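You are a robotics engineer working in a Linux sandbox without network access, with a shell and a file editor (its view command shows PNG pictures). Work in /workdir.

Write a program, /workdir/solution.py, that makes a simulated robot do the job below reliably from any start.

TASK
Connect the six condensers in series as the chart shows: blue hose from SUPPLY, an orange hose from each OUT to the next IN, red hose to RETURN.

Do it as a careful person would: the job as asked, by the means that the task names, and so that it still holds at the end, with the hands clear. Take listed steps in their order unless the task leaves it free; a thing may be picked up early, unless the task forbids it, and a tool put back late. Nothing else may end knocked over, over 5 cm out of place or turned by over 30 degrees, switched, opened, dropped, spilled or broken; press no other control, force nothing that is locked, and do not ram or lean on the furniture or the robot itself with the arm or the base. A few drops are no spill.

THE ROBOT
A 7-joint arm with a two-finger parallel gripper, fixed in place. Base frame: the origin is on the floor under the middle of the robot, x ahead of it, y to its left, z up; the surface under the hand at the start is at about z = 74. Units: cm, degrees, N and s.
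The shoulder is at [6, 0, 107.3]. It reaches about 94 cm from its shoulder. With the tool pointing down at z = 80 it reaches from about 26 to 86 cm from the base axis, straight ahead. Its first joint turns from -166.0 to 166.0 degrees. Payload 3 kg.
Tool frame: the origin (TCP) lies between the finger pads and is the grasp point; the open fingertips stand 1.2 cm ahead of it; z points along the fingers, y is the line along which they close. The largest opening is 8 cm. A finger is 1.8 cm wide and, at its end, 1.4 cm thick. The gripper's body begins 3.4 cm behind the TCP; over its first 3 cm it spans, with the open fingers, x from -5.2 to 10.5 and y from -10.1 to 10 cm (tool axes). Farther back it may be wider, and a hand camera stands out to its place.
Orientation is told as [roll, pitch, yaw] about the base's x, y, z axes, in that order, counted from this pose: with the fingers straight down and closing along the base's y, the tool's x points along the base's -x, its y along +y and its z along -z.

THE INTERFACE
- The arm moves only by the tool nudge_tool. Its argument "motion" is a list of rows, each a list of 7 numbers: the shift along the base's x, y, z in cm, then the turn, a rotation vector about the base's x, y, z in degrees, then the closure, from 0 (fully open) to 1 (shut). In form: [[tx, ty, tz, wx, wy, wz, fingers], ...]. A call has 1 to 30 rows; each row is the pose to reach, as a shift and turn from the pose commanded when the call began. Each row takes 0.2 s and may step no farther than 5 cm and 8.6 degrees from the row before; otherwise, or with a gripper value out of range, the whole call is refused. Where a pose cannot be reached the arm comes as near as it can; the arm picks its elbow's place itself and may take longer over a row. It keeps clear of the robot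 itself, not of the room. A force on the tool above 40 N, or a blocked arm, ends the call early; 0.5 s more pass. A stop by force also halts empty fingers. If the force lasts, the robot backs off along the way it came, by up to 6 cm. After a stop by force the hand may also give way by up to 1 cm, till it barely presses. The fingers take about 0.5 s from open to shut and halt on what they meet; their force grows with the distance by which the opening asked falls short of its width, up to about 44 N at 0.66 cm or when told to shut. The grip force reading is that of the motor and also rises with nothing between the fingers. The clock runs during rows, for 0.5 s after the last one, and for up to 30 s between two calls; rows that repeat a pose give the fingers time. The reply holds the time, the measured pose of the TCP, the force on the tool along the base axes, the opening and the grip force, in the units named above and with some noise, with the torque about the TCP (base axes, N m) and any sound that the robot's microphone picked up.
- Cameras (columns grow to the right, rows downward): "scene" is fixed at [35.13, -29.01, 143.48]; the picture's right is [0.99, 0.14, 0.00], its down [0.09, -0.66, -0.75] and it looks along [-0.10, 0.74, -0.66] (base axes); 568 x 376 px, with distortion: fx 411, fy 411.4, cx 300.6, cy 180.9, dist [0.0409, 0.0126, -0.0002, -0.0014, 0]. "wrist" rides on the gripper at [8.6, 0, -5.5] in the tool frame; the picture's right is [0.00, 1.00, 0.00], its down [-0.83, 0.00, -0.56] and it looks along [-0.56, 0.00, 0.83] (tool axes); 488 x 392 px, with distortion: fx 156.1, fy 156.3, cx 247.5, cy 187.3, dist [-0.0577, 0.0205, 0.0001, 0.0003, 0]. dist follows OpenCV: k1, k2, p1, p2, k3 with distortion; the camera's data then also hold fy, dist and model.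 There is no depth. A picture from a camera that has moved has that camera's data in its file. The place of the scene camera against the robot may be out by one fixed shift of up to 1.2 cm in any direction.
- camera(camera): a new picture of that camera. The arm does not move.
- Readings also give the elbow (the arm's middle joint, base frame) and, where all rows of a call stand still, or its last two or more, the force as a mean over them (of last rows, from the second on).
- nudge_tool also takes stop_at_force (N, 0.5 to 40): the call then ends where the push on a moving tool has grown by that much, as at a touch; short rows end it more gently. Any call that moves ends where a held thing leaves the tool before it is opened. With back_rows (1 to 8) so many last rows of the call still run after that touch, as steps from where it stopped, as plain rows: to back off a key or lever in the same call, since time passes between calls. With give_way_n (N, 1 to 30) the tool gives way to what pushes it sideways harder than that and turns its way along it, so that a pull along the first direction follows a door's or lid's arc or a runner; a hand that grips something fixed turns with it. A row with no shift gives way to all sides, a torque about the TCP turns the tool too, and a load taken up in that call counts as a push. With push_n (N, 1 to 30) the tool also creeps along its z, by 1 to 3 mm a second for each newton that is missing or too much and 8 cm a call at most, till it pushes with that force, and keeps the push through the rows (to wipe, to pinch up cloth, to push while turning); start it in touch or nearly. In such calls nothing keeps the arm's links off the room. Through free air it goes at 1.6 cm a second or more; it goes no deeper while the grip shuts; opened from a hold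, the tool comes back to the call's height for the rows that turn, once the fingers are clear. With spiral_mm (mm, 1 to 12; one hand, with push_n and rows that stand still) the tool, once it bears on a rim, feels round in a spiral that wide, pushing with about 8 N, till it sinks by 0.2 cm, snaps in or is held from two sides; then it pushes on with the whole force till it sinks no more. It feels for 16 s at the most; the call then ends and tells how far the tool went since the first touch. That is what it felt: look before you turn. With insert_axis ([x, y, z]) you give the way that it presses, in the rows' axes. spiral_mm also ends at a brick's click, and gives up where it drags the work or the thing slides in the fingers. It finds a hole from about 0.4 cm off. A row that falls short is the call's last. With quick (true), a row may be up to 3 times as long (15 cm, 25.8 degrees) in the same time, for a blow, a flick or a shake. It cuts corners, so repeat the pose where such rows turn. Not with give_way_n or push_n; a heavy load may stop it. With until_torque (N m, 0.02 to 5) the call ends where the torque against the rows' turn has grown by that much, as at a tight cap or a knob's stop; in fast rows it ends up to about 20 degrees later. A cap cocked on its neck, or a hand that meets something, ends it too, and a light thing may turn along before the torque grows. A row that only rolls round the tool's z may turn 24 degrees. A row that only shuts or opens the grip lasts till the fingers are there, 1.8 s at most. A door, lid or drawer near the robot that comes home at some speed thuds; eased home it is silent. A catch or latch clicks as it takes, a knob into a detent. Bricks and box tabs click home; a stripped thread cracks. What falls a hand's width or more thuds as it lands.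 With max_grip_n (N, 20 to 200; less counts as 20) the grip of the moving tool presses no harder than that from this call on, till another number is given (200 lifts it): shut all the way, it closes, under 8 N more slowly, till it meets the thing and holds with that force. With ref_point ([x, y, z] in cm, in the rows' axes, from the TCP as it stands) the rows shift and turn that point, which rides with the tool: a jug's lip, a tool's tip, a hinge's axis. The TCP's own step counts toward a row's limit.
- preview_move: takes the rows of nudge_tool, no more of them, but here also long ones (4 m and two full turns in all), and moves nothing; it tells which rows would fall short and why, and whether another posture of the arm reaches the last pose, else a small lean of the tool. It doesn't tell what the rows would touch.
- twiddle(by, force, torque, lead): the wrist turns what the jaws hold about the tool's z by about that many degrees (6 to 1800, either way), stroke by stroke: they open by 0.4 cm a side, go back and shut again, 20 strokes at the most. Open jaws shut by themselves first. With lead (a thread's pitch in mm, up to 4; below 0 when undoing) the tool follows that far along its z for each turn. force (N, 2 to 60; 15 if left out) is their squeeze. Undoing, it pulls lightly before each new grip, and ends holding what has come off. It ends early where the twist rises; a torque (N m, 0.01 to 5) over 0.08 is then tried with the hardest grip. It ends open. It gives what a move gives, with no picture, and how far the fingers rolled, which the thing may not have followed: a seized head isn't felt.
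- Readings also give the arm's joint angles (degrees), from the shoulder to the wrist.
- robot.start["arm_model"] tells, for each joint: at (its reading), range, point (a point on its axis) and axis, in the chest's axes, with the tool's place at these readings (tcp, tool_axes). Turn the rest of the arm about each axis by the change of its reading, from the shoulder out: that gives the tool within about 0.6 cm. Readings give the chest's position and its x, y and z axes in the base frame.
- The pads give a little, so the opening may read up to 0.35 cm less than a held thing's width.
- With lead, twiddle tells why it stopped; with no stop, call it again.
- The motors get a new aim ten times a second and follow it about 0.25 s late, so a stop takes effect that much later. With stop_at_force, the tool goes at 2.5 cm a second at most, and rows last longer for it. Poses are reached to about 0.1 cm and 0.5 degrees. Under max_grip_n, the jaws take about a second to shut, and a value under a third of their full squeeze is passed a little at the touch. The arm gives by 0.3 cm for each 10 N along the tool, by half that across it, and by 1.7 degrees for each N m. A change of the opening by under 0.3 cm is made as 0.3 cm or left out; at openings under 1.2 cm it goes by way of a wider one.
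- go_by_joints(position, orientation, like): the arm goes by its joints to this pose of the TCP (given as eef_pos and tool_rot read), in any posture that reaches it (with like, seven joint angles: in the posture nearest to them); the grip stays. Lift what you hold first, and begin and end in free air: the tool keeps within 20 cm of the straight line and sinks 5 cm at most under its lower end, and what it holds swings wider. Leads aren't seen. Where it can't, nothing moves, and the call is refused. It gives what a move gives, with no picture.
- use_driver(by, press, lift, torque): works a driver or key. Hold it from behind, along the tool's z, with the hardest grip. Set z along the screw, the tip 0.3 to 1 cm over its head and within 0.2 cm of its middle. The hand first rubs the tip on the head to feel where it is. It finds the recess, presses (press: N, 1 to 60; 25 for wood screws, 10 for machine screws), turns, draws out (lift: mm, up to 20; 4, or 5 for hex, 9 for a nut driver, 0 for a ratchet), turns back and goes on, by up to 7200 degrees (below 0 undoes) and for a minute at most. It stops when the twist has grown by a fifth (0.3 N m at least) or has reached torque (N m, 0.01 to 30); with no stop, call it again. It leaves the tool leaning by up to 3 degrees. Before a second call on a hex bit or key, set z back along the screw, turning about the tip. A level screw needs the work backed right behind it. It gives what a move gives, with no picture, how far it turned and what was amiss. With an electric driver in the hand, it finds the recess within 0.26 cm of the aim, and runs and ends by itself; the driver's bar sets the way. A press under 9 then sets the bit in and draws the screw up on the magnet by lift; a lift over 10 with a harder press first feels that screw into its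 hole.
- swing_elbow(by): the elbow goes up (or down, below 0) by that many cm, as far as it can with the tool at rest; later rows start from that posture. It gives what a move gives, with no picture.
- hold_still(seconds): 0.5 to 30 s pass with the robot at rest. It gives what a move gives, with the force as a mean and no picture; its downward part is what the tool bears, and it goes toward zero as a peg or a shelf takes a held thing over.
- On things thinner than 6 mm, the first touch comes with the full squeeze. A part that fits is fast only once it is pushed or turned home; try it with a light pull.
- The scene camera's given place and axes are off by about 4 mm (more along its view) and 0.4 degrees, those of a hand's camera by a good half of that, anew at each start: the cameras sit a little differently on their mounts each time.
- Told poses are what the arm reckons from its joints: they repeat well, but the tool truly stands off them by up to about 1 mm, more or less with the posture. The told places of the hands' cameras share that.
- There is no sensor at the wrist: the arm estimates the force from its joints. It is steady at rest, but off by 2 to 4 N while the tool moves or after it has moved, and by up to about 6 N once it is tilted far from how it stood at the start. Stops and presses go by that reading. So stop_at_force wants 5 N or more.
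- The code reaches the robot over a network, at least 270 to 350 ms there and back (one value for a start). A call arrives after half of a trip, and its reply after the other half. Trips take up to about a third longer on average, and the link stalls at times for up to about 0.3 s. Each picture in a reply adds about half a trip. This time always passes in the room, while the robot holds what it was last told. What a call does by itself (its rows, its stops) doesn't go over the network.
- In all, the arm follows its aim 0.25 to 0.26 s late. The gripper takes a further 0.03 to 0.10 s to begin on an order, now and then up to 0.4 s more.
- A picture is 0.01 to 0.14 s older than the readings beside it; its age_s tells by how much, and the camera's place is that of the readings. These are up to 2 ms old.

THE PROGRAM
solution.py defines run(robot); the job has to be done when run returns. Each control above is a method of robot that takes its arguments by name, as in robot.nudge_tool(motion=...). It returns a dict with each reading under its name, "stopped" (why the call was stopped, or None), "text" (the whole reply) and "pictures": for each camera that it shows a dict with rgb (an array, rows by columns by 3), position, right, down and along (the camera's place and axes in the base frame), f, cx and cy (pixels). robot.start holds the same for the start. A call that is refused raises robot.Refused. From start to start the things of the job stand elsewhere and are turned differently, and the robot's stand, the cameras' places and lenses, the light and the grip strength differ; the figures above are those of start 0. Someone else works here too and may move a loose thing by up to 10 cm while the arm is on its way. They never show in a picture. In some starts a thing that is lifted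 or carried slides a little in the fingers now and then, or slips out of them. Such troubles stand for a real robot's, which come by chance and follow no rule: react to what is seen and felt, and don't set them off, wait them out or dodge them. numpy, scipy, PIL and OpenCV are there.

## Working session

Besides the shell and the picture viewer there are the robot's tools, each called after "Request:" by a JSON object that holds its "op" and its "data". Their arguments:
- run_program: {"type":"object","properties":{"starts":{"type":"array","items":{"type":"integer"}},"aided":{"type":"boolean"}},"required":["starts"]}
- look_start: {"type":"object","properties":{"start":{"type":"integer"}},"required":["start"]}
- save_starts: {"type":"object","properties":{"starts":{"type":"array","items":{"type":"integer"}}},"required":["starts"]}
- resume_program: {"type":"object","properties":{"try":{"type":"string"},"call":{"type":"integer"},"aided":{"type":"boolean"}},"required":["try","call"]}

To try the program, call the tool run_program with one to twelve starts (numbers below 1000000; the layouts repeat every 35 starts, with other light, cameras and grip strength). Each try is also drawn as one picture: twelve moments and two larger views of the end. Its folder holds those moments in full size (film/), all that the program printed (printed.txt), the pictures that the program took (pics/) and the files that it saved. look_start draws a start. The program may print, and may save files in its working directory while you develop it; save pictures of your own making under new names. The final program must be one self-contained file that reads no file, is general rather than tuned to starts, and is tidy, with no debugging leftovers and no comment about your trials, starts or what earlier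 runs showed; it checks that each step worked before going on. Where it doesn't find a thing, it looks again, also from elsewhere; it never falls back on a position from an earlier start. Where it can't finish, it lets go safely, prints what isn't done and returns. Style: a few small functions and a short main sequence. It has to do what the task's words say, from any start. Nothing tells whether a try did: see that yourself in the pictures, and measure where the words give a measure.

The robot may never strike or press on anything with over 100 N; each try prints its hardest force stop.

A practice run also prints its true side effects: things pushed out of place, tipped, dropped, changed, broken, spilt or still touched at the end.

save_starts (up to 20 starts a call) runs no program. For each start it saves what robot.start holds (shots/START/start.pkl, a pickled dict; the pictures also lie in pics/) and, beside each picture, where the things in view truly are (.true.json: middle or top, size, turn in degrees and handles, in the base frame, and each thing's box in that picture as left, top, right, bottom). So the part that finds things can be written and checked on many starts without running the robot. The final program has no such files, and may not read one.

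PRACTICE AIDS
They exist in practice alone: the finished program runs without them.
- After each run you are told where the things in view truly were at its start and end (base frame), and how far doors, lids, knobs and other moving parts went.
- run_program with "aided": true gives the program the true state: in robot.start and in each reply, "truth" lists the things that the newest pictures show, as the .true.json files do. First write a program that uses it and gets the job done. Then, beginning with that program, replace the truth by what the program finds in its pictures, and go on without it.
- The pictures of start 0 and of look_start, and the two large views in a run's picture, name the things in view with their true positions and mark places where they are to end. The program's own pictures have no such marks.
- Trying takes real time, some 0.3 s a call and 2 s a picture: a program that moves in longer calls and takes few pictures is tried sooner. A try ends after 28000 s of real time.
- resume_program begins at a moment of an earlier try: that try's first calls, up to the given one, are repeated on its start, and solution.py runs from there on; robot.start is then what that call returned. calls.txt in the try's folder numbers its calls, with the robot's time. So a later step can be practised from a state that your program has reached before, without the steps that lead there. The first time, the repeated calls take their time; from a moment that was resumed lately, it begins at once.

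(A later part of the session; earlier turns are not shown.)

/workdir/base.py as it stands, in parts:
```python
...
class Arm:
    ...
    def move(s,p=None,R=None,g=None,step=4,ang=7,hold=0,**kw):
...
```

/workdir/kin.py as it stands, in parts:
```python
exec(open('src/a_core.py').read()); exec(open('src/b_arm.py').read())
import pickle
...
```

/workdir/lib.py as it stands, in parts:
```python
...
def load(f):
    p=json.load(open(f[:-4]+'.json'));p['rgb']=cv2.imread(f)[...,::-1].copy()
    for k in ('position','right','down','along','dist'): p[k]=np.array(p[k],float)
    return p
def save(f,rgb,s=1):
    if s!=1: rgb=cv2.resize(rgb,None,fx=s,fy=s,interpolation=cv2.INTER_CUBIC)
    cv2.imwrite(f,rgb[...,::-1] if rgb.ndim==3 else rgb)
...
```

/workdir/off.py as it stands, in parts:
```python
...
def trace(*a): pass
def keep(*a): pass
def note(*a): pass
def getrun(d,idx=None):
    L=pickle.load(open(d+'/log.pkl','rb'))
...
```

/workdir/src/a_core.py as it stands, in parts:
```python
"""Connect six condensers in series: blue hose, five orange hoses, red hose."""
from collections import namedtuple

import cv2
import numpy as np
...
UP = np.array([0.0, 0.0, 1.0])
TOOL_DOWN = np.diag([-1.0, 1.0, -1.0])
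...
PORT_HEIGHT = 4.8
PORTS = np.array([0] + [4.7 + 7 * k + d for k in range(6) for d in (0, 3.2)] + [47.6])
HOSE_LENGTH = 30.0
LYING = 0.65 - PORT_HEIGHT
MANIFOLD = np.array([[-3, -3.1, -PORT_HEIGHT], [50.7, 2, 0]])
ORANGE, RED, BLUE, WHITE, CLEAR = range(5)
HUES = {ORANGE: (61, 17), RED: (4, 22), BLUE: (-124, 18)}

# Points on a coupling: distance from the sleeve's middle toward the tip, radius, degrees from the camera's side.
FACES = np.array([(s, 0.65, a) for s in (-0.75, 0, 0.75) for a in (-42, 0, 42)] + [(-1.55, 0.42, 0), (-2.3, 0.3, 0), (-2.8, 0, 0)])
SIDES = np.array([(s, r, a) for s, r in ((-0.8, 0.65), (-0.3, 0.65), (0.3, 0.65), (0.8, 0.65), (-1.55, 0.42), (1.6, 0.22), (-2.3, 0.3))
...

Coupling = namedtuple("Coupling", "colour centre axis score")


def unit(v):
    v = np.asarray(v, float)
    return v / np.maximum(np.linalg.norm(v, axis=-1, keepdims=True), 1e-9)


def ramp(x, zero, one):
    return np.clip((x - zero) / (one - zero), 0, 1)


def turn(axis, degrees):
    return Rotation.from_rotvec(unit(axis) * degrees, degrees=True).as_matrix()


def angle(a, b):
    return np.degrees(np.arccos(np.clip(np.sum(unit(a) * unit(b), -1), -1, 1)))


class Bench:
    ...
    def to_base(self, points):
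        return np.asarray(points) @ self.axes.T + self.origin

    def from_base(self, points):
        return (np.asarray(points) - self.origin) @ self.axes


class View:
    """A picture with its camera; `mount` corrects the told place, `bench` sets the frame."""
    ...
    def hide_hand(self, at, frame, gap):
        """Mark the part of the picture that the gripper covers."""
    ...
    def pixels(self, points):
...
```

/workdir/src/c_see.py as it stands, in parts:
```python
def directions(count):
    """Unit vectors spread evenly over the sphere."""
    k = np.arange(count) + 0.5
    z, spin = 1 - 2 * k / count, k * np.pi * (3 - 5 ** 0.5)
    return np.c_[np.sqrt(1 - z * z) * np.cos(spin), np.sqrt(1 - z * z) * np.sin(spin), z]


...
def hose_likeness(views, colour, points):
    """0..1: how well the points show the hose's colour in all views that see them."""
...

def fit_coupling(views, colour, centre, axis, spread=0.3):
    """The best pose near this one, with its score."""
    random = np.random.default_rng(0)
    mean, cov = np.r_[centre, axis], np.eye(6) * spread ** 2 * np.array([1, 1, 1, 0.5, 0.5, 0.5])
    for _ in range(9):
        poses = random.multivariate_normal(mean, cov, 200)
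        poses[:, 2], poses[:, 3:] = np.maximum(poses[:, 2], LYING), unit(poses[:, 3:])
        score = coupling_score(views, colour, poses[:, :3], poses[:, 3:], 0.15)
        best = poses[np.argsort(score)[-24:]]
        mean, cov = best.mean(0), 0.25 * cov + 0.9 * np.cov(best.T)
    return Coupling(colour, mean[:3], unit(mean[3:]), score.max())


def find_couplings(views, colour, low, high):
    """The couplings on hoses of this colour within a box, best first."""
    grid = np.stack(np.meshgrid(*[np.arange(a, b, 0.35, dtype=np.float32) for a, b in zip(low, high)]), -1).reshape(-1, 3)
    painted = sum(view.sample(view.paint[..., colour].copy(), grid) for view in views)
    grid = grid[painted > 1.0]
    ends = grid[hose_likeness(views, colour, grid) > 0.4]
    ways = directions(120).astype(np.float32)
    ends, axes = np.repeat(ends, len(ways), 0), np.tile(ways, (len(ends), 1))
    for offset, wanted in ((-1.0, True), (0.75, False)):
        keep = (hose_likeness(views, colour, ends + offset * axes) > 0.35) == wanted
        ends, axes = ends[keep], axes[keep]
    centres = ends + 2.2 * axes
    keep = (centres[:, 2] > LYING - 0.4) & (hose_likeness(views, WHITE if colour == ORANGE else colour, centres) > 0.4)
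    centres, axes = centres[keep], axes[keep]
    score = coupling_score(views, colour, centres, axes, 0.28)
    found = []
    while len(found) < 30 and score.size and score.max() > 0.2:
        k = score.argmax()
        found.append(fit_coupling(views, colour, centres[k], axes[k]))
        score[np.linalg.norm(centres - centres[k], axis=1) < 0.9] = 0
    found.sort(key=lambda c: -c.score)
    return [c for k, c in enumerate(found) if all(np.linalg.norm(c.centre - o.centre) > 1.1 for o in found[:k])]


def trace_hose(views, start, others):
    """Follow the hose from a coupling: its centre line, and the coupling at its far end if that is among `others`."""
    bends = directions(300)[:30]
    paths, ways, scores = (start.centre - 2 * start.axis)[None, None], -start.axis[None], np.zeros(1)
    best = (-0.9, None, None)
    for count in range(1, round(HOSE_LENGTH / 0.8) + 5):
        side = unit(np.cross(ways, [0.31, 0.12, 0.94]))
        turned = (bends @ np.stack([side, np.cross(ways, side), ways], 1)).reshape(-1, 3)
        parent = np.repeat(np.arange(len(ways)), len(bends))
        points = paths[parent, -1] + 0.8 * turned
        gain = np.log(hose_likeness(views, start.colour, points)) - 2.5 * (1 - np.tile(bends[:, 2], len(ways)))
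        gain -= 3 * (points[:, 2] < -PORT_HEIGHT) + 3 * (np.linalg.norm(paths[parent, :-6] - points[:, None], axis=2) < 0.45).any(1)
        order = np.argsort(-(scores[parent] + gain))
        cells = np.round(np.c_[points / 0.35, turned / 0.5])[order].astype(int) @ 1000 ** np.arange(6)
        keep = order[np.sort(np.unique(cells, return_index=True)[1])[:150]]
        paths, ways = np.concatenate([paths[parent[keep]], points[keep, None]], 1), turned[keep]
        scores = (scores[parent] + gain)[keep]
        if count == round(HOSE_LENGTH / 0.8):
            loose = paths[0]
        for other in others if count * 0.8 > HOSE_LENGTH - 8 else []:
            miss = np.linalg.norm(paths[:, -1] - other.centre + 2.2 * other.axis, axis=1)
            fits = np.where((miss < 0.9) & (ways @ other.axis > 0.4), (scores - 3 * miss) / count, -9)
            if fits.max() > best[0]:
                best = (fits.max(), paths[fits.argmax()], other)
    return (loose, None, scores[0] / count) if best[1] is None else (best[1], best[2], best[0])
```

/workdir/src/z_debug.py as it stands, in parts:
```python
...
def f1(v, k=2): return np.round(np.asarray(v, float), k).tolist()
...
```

```bash
cd /workdir; python3 - <<'E'
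s=open('src/c_see.py').read()
s=s[:s.index('def trace_hose')]+'''def follow_hose(views, start, length):
    """Beam search along the hose from a coupling: the likeliest centre lines of this length and their scores."""
    bends = directions(300)[:30]
    lines, ways, scores = (start.centre - 1.9 * start.axis)[None, None], -start.axis[None], np.zeros(1)
    for _ in range(round(length / STEP)):
        side = unit(np.cross(ways, [0.31, 0.12, 0.94]))
        turned = (bends @ np.stack([side, np.cross(ways, side), ways], 1)).reshape(-1, 3)
        parent = np.repeat(np.arange(len(ways)), len(bends))
        points = lines[parent, -1] + STEP * turned
        total = scores[parent] + np.log(hose_likeness(views, start.colour, points)) - 3 * (1 - np.tile(bends[:, 2], len(ways)))
        total -= 3 * (points[:, 2] < -PORT_HEIGHT) + 3 * (np.linalg.norm(lines[parent, :-6] - points[:, None], axis=2) < 0.45).any(1)
        order = np.argsort(-total)
        cells = np.round(np.c_[points / 0.45, turned / 0.6])[order].astype(int) @ 1000 ** np.arange(6)
        keep = order[np.sort(np.unique(cells, return_index=True)[1])[:200]]
        lines, ways, scores = np.concatenate([lines[parent[keep]], points[keep, None]], 1), turned[keep], total[keep]
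    return lines, scores


def join_ends(views, ends):
    """Hoses from couplings of one colour: two ends belong together where their halves of the hose meet."""
    halves = [follow_hose(views, end, HOSE_LENGTH / 2) for end in ends]
    pairs = []
    for (i, (a, score_a)), (j, (b, score_b)) in combinations(enumerate(halves), 2):
        miss = np.linalg.norm(a[:, None, -1] - b[:, -1], axis=2)
        kink = 1 + unit(a[:, -1] - a[:, -2]) @ unit(b[:, -1] - b[:, -2]).T
        fit = score_a[:, None] + score_b - 2 * miss ** 2 - 8 * kink
        m, n = np.unravel_index(fit.argmax(), fit.shape)
        pairs.append((fit[m, n] * STEP / HOSE_LENGTH, i, j, np.vstack([a[m], b[n, ::-1]])))
    hoses, single = [], set(range(len(ends)))
    for fit, i, j, line in sorted(pairs, key=lambda p: -p[0]):
        note('pair', i, j, fit) if fit > -1.5 else None  # DEBUG
        if fit > -1.0 and {i, j} <= single:
            hoses.append(Hose(ends[i].colour, [ends[i], ends[j]], line))
            single -= {i, j}
    return hoses + [Hose(ends[i].colour, [ends[i]], follow_hose(views, ends[i], HOSE_LENGTH)[0][0]) for i in single]
'''
s=s.replace('''def fit_coupling(views, colour, centre, axis, spread=0.3):''','''def fit_coupling(views, colour, centre, axis, spread=0.3):''')
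s=s.replace('''    return [c for k, c in enumerate(found) if all(np.linalg.norm(c.centre - o.centre) > 1.1 for o in found[:k])]''',
'''    note('found', colour, [(*f1(c.centre, 1), round(c.score, 2)) for c in found if c.score > 0.42])  # DEBUG
    return [c for k, c in enumerate(found) if c.score > 0.52 and all(np.linalg.norm(c.centre - o.centre) > 1.1 for o in found[:k])]''')
s=s.replace("score.max() > 0.2:","score.max() > 0.25:")
s=s.replace("poses[:, 2], poses[:, 3:] = np.maximum(poses[:, 2], LYING), unit(poses[:, 3:])","poses[:, 2], poses[:, 3:] = np.maximum(poses[:, 2], LYING - 0.3), unit(poses[:, 3:])")
open('src/c_see.py','w').write(s)
s=open('src/a_core.py').read()
s=s.replace('HOSE_LENGTH = 30.0','HOSE_LENGTH, STEP = 29.6, 0.78')
s=s.replace('''colour centre axis score")
''','''colour centre axis score")
Hose = namedtuple("Hose", "colour ends line")
''')
s=s.replace('from collections import namedtuple\n','from collections import namedtuple\nfrom itertools import combinations, product\n')
open('src/a_core.py','w').write(s)
s=open('off.py').read()
s=s.replace("def note(*a): pass","def note(*a): pass\ndef f1(v, k=2): return np.round(np.asarray(v, float), k).tolist()")
open('off.py','w').write(s)
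E
cat > t3.py <<'E'
exec(open('t2.py').read().split("if __name__")[0])
def drawp(a,v,path,col,s=2):
    p=((v.pixels(path)+.5)*s).astype(np.int32); cv2.polylines(a,[p],False,col,1)
if __name__=='__main__':
  out=[]; ALL={}
  for s in map(int,sys.argv[1:]):
    L,bench,view=getrun('runs/011_start%d'%s)
    vs=[view(i) for i in range(7)]
    N=[]
    def note(*a):
        if a[0]=='pair': N.append('%d-%d:%.2f'%a[1:])
    t=time.time()
    H=[h for col in range(3) for h in join_ends(vs,find_couplings(vs[:4],col,[-18,-32,-4.7],[68,-3,-1.5]))]
    ALL[s]=[(h.colour,[tuple(e) for e in h.ends],h.line) for h in H]
    print(s,'t %.1f'%(time.time()-t),' '.join(N),'| gaps',[round(float(np.linalg.norm(h.ends[0].centre-h.ends[-1].centre)),1) for h in H])
  pickle.dump(ALL,open('hoses.pkl','wb'))
E
python3 t3.py 0 2 4 5 6 8 9 12 13 19 21 23
```

```text
0 t 13.1 2-3:-0.14 0-1:-0.17 4-5:-0.29 8-9:-0.43 6-7:-0.44 7-8:-0.84 6-8:-1.06 6-9:-1.32 0-1:-0.09 0-1:-0.47 | gaps [4.4, 2.1, 4.4, 4.4, 4.2, 2.8, 4.4]
2 t 10.7 7-9:-0.19 1-3:-0.20 2-5:-0.20 6-8:-0.23 0-4:-0.26 1-2:-1.07 2-3:-1.10 3-5:-1.15 0-1:-0.11 0-1:-0.34 | gaps [4.4, 4.4, 4.4, 4.4, 4.4, 4.4, 4.3]
4 t 15.5 2-3:-0.24 0-5:-0.30 4-7:-0.41 8-9:-0.42 1-6:-0.68 0-1:-0.08 0-1:-0.10 | gaps [4.4, 4.4, 4.5, 4.1, 4.4, 4.4, 4.4]
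5 t 11.0 3-4:-0.19 2-5:-0.21 0-1:-0.33 6-7:-0.37 1-5:-1.14 1-2:-1.18 0-1:-0.22 0-1:-0.14 | gaps [4.4, 4.5, 4.4, 4.4, 0.0, 4.4, 4.4]
6 t 12.2 2-5:-0.21 6-7:-0.33 0-4:-0.35 8-9:-0.41 1-3:-0.48 0-1:-0.08 0-1:-1.36 | gaps [3.0, 4.4, 4.2, 4.4, 4.4, 4.4, 0.0, 0.0]
8 t 11.1 0-1:-0.28 2-3:-0.40 8-9:-0.41 4-5:-0.43 7-9:-0.62 6-7:-0.65 7-8:-0.67 0-1:-0.28 0-1:-0.10 | gaps [4.4, 4.4, 4.4, 4.4, 4.4, 4.4, 4.4]
9 t 14.6 0-1:-0.25 7-9:-0.29 2-4:-0.29 6-8:-0.35 3-5:-0.45 0-1:-0.10 0-1:-0.11 | gaps [4.4, 4.4, 4.4, 4.4, 4.4, 4.4, 4.4]
12 t 12.6 7-8:-0.20 4-5:-0.20 8-9:-0.21 0-3:-0.25 1-2:-0.38 7-9:-0.49 0-1:-0.13 0-1:-0.29 | gaps [4.5, 4.5, 4.4, 4.4, 0.0, 0.0, 4.4, 4.2]
13 t 11.4 1-4:-0.17 6-7:-0.20 5-8:-0.20 0-3:-0.35 2-9:-0.59 0-1:-0.12 | gaps [4.4, 4.5, 4.4, 4.4, 4.2, 4.4, 0.0, 0.0]
19 t 10.1 3-4:-0.15 0-1:-0.16 5-6:-0.22 2-8:-0.26 7-9:-0.31 6-9:-0.59 5-7:-0.90 2-7:-0.94 6-7:-1.00 7-8:-1.31 0-1:-0.21 0-1:-0.34 | gaps [4.4, 4.4, 4.5, 5.2, 4.3, 4.4, 3.5]
21 t 10.5 2-5:-0.23 5-10:-0.23 2-10:-0.24 3-7:-0.33 8-9:-0.36 4-6:-0.38 0-1:-0.44 0-1:-0.08 0-1:-0.11 | gaps [1.8, 4.4, 2.5, 4.4, 4.4, 0.0, 4.4, 4.4]
23 t 11.0 3-8:-0.13 0-1:-0.14 2-7:-0.16 4-6:-0.18 5-9:-0.45 5-8:-1.42 3-5:-1.47 0-1:-0.15 | gaps [5.6, 4.4, 4.4, 4.4, 1.6, 4.3, 0.0]
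```

```bash
cd /workdir; cat > src/b_arm.py <<'E'


def hand_frame(pitch, yaw=0.0):
    """Tool axes in the bench frame, camera on the robot's side; pitch > 0 points the fingers away from the robot."""
    return turn(UP, yaw) @ turn([1, 0, 0], pitch) @ np.array([[0.0, -1, 0], [-1, 0, 0], [0, 0, -1]])


class Arm:
    """The robot, driven in the bench frame."""

    def __init__(self, robot, bench):
        self.robot, self.bench, self.mount, self.reply = robot, bench, np.zeros(6), robot.start
        self.opening = robot.start["finger_gap"]

    @property
    def at(self):
        return self.bench.from_base(self.reply["eef_pos"])

    @property
    def frame(self):
        return self.bench.axes.T @ Rotation.from_euler("xyz", self.reply["tool_rot"], degrees=True).as_matrix() @ TOOL_DOWN

    @property
    def gap(self):
        return self.reply["finger_gap"]

    def rows(self, start, poses):
        grip = float(np.clip(1 - self.opening / 8, 0, 1))
        return [[*map(float, self.bench.axes @ (p - start[0])),
                 *map(float, self.bench.axes @ Rotation.from_matrix(r @ start[1].T).as_rotvec(degrees=True)), grip] for p, r in poses]

    def go(self, *stops, opening=None, step=3.5, rest=0, **options):
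        """Move through stops, each a point or a (point, frame) pair; True if nothing stopped the move."""
        self.opening = self.opening if opening is None else opening
        path = [(self.at, self.frame)]
        for stop in stops or [self.at]:
            (p0, r0), (p1, r1) = path[-1], stop if isinstance(stop, tuple) else (stop, path[-1][1])
            spin = Rotation.from_matrix(r1 @ r0.T).as_rotvec()
            count = int(max(np.linalg.norm(p1 - p0) / step, np.degrees(np.linalg.norm(spin)) / 7.5)) + 1
            path += [(p0 + (p1 - p0) * s, Rotation.from_rotvec(spin * s).as_matrix() @ r0)
                     for s in np.arange(1, count + 1) / count]
        path += path[-1:] * rest
        for first in range(0, len(path) - 1, 30):
            self.reply = self.robot.nudge_tool(motion=self.rows(path[first], path[first + 1:first + 31]), **options)
            trace(self, path[-1])  # DEBUG
            if self.reply["stopped"]:
                return False
        return True

    def settle(self, point, frame, **options):
        """Go to a pose and correct till it is reached closely."""
        for _ in range(4):
            if not self.go((point, frame), **options):
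                return False
            if np.linalg.norm(self.at - point) < 0.06:
                break
        return np.linalg.norm(self.at - point) < 0.25

    def reaches(self, *poses):
        reply = self.robot.preview_move(motion=self.rows((self.at, self.frame), poses))
        note('short', reply['text'][:150]) if "would fall short" in reply else None  # DEBUG
        return "would fall short" not in reply

    def travel(self, point, frame, **options):
        """Go to a pose by way of the free air in front of the manifold."""
        point = np.array(point, float)
        lane = [np.array([p[0], min(p[1], -13), max(p[2], 12)]) for p in (self.at, point)]
        if np.linalg.norm(point - self.at) < 12 and angle(frame[:, 2], self.frame[:, 2]) < 40:
            return self.go((point, frame), **options)
        return self.go(lane[0], (lane[1], frame), point, **options)

    def lower_elbow(self):
        """Swing the elbow out to the side, where the wrist can tilt far enough over the near ports."""
        point = self.bench.to_base([24, -14, 16])
        bearing = np.degrees(np.arctan2(point[1], point[0] - 6))
        side = 1 if bearing < 30 else -1
        self.travel([24, -14, 16], hand_frame(0))
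        turned = Rotation.from_matrix(self.bench.axes @ hand_frame(0) @ TOOL_DOWN).as_euler("xyz", degrees=True)
        for share in (0.5, 1.0):
            swing = side * share
            like = [bearing + 85 * swing, 62 * share, -85 * swing, 125, 68 * swing, 70, bearing - self.bench.yaw - 90 - 42 * swing]
            try:
                self.reply = self.robot.go_by_joints(position=point.tolist(), orientation=turned.tolist(), like=like)
            except self.robot.Refused as e:
                note('refused', e)  # DEBUG
                continue
            trace(self, (self.at, self.frame))  # DEBUG

    def look(self, hide_hand=True):
        shot = self.robot.camera(camera="wrist")
        keep(self, shot)  # DEBUG
        view = View(shot["pictures"]["wrist"], self.bench, self.mount)
        return view.hide_hand(self.at, self.frame, self.gap) if hide_hand else view

    def look_from(self, point, frame, **options):
        self.go((np.array(point, float), frame), rest=1, **options)
        return self.look()
E
cat > src/d_plan.py <<'E'


def hand_points(opening):
    """Points on the outside of the hand and wrist, in the tool frame."""
    fingers = [(x, side * (opening / 2 + y), z) for x in (-0.9, 0.9) for side in (-1, 1)
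               for y, z in ((0, 1.2), (1.4, 1.2), (1.6, 0), (0, 0), (2.5, -3))]
    body = [(x * side, y, z) for x, z in ((2.6, -3.7), (2.9, -7), (3.2, -10)) for side in (-1, 1) for y in range(-10, 11, 2)]
    box = list(product([-5.2], (-3, 0, 3), (-4.8, -6.5, -8.3)))
    camera = [(x, y, z) for x, z in ((5, -6), (7.1, -6.2), (9.5, -5.2), (11, -7.1), (9, -8.5)) for y in (-1.3, 1.3)]
    wrist = [(r * np.cos(a), r * np.sin(a), z) for r, z in ((4.5, -11), (5, -15), (6, -20), (6, -25)) for a in np.arange(12) * np.pi / 6]
    return np.array(fingers + body + box + camera + wrist)


def room_clearance(points):
    """Distance from each point to the table and what stands on it, below zero inside."""
    beyond = np.maximum(SOLIDS[:, 0] - points[..., None, :], points[..., None, :] - SOLIDS[:, 1])
    return (np.linalg.norm(np.maximum(beyond, 0), axis=-1) + np.minimum(beyond.max(-1), 0)).min(-1)


def hose_balls(hoses):
    """Hoses and their couplings as rows of x, y, z and radius."""
    balls = [np.c_[hose.line, np.full(len(hose.line), 0.3)] for hose in hoses]
    return np.vstack(balls + [np.c_[end.centre + np.outer((-1.5, -0.7, 0, 0.7, 1.7), end.axis), (0.42, 0.65, 0.65, 0.65, 0.25)]
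                              for hose in hoses for end in hose.ends] + [np.zeros((0, 4))])


def crowding(grasp, balls):
    """How deeply the fingers would run into hoses on their way in, or pinch them, plus a little for the hand's body."""
    way = np.arange(0, 3, 0.6)[:, None, None] * grasp.way
    x, y, z = np.moveaxis((balls[:, :3] - grasp.point + way) @ grasp.frame, -1, 0)
    depth = np.minimum.reduce([0.9 - abs(x), 1.2 - z, z + 3.4, grasp.opening / 2 + 1.4 - 0.25 * np.minimum(z - 1.2, 0) - abs(y)]) + balls[:, 3]
    between = abs(y) + balls[:, 3] < grasp.opening / 2
    depth[1:][between[1:]] = -1
    pressed = (z[0] < -3.4) & (z[0] > -10) & (abs(x[0]) < 3.5) & (abs(y[0]) < 10)
    return np.clip(depth + 0.15, 0, 1).max(initial=0) + 0.004 * pressed.sum()


def plan_grasps(target, balls, tilts, back=0.45):
    """Ways to take a coupling with the fingers at these angles to its axis, best first."""
    own = np.linalg.norm(np.cross(balls[:, :3] - target.centre, target.axis), axis=1) < 0.5
    balls = balls[~(own & (abs((balls[:, :3] - target.centre) @ target.axis + 0.5) < 3))]
    natural = -UP + np.array([0, 0.6, 0]) * abs(target.axis[2])
    first = unit(natural - (natural @ target.axis) * target.axis)
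    grasps = []
    for roll, tilt in product(range(-90, 91, 15), tilts):
        way = turn(target.axis, roll) @ first
        sin, cos = np.sin(np.radians(tilt)), np.cos(np.radians(tilt))
        z, x = target.axis * cos + way * sin, target.axis * sin - way * cos
        frame, edge = np.c_[x, np.cross(z, x), z], 1.2 * sin + 0.9 * abs(cos)
        for depth in (1.2, 0.9, 0.6):
            point = target.centre - back * target.axis + (depth - edge) * way
            room = room_clearance(point + hand_points(2.6) @ frame.T)
            if room[:20].min() > -0.3 * (depth < 0.7) + 0.15 * (depth > 0.7) and room[20:].min() > 0.6:
                break
        else:
            continue
        cost = (abs(roll) / 90) ** 2 + 0.2 * (1.2 - depth) + 0.1 * tilts.index(tilt) + 0.3 * ramp(room[20:].min(), 1.5, 0.6)
        cost += ramp(angle(z, -UP), 50, 70) + ramp(abs(np.degrees(np.arctan2(frame[1, 1], -frame[0, 1]))), 40, 140)
        for opening, shift in ((2.6, 0), (2.0, 0), (2.4, -0.35), (2.4, 0.35)):
            grasp = Grasp(0, point + shift * frame[:, 1], frame, way, opening, depth < 0.7)
            grasps.append(grasp._replace(cost=cost + 0.1 * (opening < 2.5) + 4 * crowding(grasp, balls)))
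    return sorted(grasps, key=lambda g: g.cost)
E
python3 - <<'E'
s=open('/workdir/src/a_core.py').read()
s=s.replace('''MANIFOLD = np.array([[-3, -3.1, -PORT_HEIGHT], [50.7, 2, 0]])
''','''MANIFOLD = np.array([[-3, -3.1, -PORT_HEIGHT], [50.7, 2, 0]])
# Boxes that the hand keeps out of: manifold, table, base plate, condenser rack, chart, the neighbours' things.
SOLIDS = np.array([MANIFOLD, [[-99, -99, -99], [99, 99, -PORT_HEIGHT]], [[-3.5, -4.5, -9], [51.2, 12, -2.8]],
                   [[-3, 6, -9], [51, 14, 9.8]], [[-9, 16, -9], [60, 40, 35]],
                   [[-99, -24, -9], [-13.5, 0, -0.6]], [[-99, -30, -9], [-21, 40, 6]], [[73, -12, -9], [99, 40, 12]]])
''')
s=s.replace('''colour ends line")
''','''colour ends line")
Grasp = namedtuple("Grasp", "cost point frame way opening on_table")
''')
open('/workdir/src/a_core.py','w').write(s)
E
cat > t4.py <<'E'
exec(open('off.py').read())
ALL=pickle.load(open('hoses.pkl','rb'))
for s,H in ALL.items():
    H=[Hose(c,[Coupling(*e) for e in es],l) for c,es,l in H]; balls=hose_balls(H); row=str(s); t=time.time()
    for h in H:
        row+=' | '+'orb'[h.colour]
        for e in sorted(h.ends,key=lambda e:e.centre[0]):
            g=plan_grasps(e,balls,[50,46]); v=plan_grasps(e,balls,[90,75,105],0)
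            row+=' (%.0f,%.0f) %s/%s'%(*e.centre[:2],'%.1f'%g[0].cost if g else '-','%.1f'%v[0].cost if v else '-')
    print(row,'t%.1f'%(time.time()-t))
E
python3 t4.py
```

```text
0 | o (52,-20) 0.1/0.1 (56,-21) 0.1/0.1 | o (42,-23) 3.9/4.1 (44,-23) 4.1/4.1 | o (22,-11) -/0.1 (27,-10) -/0.1 | o (-9,-10) -/- (-5,-11) -/0.4 | o (3,-13) -/0.1 (7,-13) -/0.1 | r (33,-29) -/- (35,-27) 1.6/1.9 | b (12,-14) 0.4/0.1 (16,-13) -/0.1 t1.1
2 | o (-6,-22) -/0.4 (-2,-23) 0.2/0.1 | o (37,-19) 0.1/0.1 (41,-17) 0.2/0.2 | o (46,-24) 0.1/0.1 (50,-23) 0.1/0.1 | o (20,-12) -/0.1 (24,-11) -/3.5 | o (13,-25) 0.2/0.1 (17,-24) 0.1/0.1 | r (24,-24) 0.1/0.1 (28,-25) 0.1/0.1 | b (11,-12) -/1.4 (15,-13) -/0.1 t1.1
4 | o (47,-18) 0.1/0.1 (51,-20) 0.1/0.1 | o (-5,-23) -/0.3 (-1,-23) 0.1/0.1 | o (17,-13) -/0.1 (21,-12) -/1.2 | o (-5,-7) -/0.2 (-2,-10) -/1.9 | o (35,-10) -/0.1 (40,-11) -/0.1 | r (21,-24) 0.1/0.1 (25,-25) 0.1/0.1 | b (9,-25) 0.1/0.1 (13,-25) 0.1/0.1 t1.1
5 | o (50,-24) 0.2/0.1 (54,-23) 0.2/0.1 | o (33,-15) 1.7/2.0 (37,-15) 2.6/3.6 | o (39,-21) 0.2/0.1 (43,-21) 0.1/0.1 | o (-5,-22) -/0.4 (-0,-21) 0.2/0.1 | o (6,-10) -/0.1 | r (28,-23) 0.1/0.1 (32,-24) 0.1/0.1 | b (12,-19) 0.1/0.1 (17,-19) 0.1/0.1 t1.0
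6 | o (26,-22) 0.9/1.2 (28,-20) 0.9/1.3 | o (47,-18) 0.1/0.1 (51,-17) 0.2/0.1 | o (11,-15) -/1.9 (15,-15) -/4.1 | o (-10,-17) -/- (-6,-18) -/0.4 | o (33,-13) -/0.2 (38,-14) 1.7/1.8 | r (36,-21) 0.1/0.1 (40,-22) 0.2/0.1 | b (16,-24) 4.2/4.1 | b (14,-24) 4.3/4.1 t1.1
8 | o (19,-16) 0.8/1.0 (23,-16) 1.9/2.3 | o (34,-13) -/0.1 (39,-14) 0.4/0.1 | o (-6,-22) 0.4/0.2 (-3,-24) 0.2/0.1 | o (46,-11) -/0.1 (50,-11) -/0.1 | o (2,-10) -/3.3 (6,-11) -/0.2 | r (23,-23) 0.1/0.1 (27,-22) 0.1/0.1 | b (10,-20) 0.1/0.1 (14,-19) 0.1/0.1 t1.1
9 | o (35,-18) 0.1/0.1 (39,-19) 0.1/0.1 | o (-10,-19) -/0.4 (-6,-20) -/0.4 | o (44,-15) 0.1/0.1 (48,-17) 0.1/0.1 | o (20,-11) -/0.1 (24,-10) -/0.3 | o (3,-8) -/2.4 (6,-10) -/4.2 | r (23,-24) 0.2/0.1 (27,-24) 0.2/0.1 | b (9,-20) 0.2/0.1 (13,-20) 0.1/0.1 t1.0
12 | o (-8,-19) -/0.4 (-4,-21) 4.1/4.2 | o (-2,-15) 2.1/2.4 (2,-16) 0.6/0.6 | o (34,-14) 1.8/2.5 (38,-16) 0.1/0.1 | o (16,-19) 0.1/0.1 (20,-18) 0.1/0.1 | o (50,-12) -/3.0 | o (-4,-21) -/1.2 | r (29,-22) 0.1/0.1 (32,-24) 0.1/0.1 | b (11,-14) -/0.1 (15,-12) -/2.9 t0.7
13 | o (40,-17) 0.1/0.1 (44,-19) 0.1/0.1 | o (46,-10) -/2.1 (51,-11) -/2.3 | o (-6,-19) -/0.4 (-2,-20) 0.1/0.1 | o (10,-22) 0.1/0.1 (15,-22) 0.1/0.1 | o (21,-10) -/0.2 (25,-8) -/3.6 | r (28,-22) 0.1/0.1 (32,-21) 0.1/0.1 | b (10,-12) -/3.6 | b (14,-12) -/0.4 t0.7
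19 | o (51,-13) 0.6/0.1 (55,-16) 0.1/0.1 | o (41,-15) 2.3/2.6 (45,-17) 2.4/2.7 | o (5,-16) 0.1/0.1 (9,-17) 0.1/0.1 | o (22,-19) 0.3/0.3 (24,-14) -/0.8 | o (-11,-13) -/- (-7,-14) -/0.4 | r (35,-22) 0.1/0.1 (39,-24) 0.1/0.1 | b (12,-21) 0.2/0.2 (15,-24) 0.2/0.2 t0.7
21 | o (4,-23) 4.1/4.1 (6,-24) -/4.1 | o (39,-10) -/0.7 (43,-12) -/0.1 | o (-11,-21) -/- (-9,-22) -/3.4 | o (50,-12) -/0.1 (54,-12) -/0.1 | o (21,-23) 0.1/0.1 (25,-22) 0.1/0.1 | o (6,-23) -/0.4 | r (34,-24) 0.2/0.1 (38,-24) 0.2/0.1 | b (18,-13) -/2.2 (22,-13) -/2.1 t0.8
23 | o (14,-30) 0.1/0.1 (20,-28) 0.1/0.1 | o (42,-25) 0.1/0.1 (46,-24) 0.1/0.1 | o (54,-14) 0.1/0.1 (58,-15) 0.1/0.1 | o (-9,-19) -/0.4 (-5,-21) 0.4/0.2 | o (4,-25) 4.2/4.2 (4,-23) 3.1/3.0 | r (32,-13) -/0.1 (36,-15) 0.2/0.1 | b (6,-18) 0.7/0.3 t0.8
```

```bash
cd /workdir; cat > t5.py <<'E'
exec(open('off.py').read())
ALL=pickle.load(open('hoses.pkl','rb'))
import itertools
im=np.full((6*330,2*900,3),255,np.uint8)
for k,(s,H) in enumerate(ALL.items()):
    H=[Hose(c,[Coupling(*e) for e in es],l) for c,es,l in H]; balls=hose_balls(H)
    o=np.array([(k%2)*900+150,(k//2)*330+20]); P=lambda p:(o+np.array([1,-1])*np.asarray(p)[...,:2]*10).astype(np.int32)
    cv2.rectangle(im,tuple(P([-3,2])),tuple(P([50.7,-3.1])),(200,220,255),-1); cv2.putText(im,str(s),tuple(o-[140,0]),0,.7,(0,0,0),2)
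    for h in H:
        for a,b in zip(h.line[:-1],h.line[1:]): cv2.line(im,tuple(P(a)),tuple(P(b)),[(240,160,40),(220,0,0),(0,60,220)][h.colour],int(3+max(0,a[2]+4.5)*.8))
    for h in H:
        for e in h.ends:
            cv2.line(im,tuple(P(e.centre-e.axis*.6)),tuple(P(e.centre+e.axis*.6)),(120,120,120),12); cv2.line(im,tuple(P(e.centre-e.axis*2)),tuple(P(e.centre+e.axis*2)),(0,0,0),2)
            v=plan_grasps(e,balls,[90,75,105],0)
            if v and v[0].cost>1: cv2.putText(im,'%.1f z%.1f t%.0f'%(v[0].cost,e.centre[2]-LYING,np.degrees(np.arcsin(e.axis[2]))),tuple(P(e.centre+e.axis*3)),0,.4,(0,120,0),1)
save('v/a.png',im)
E
python3 t5.py
```

```text
(no output)
```

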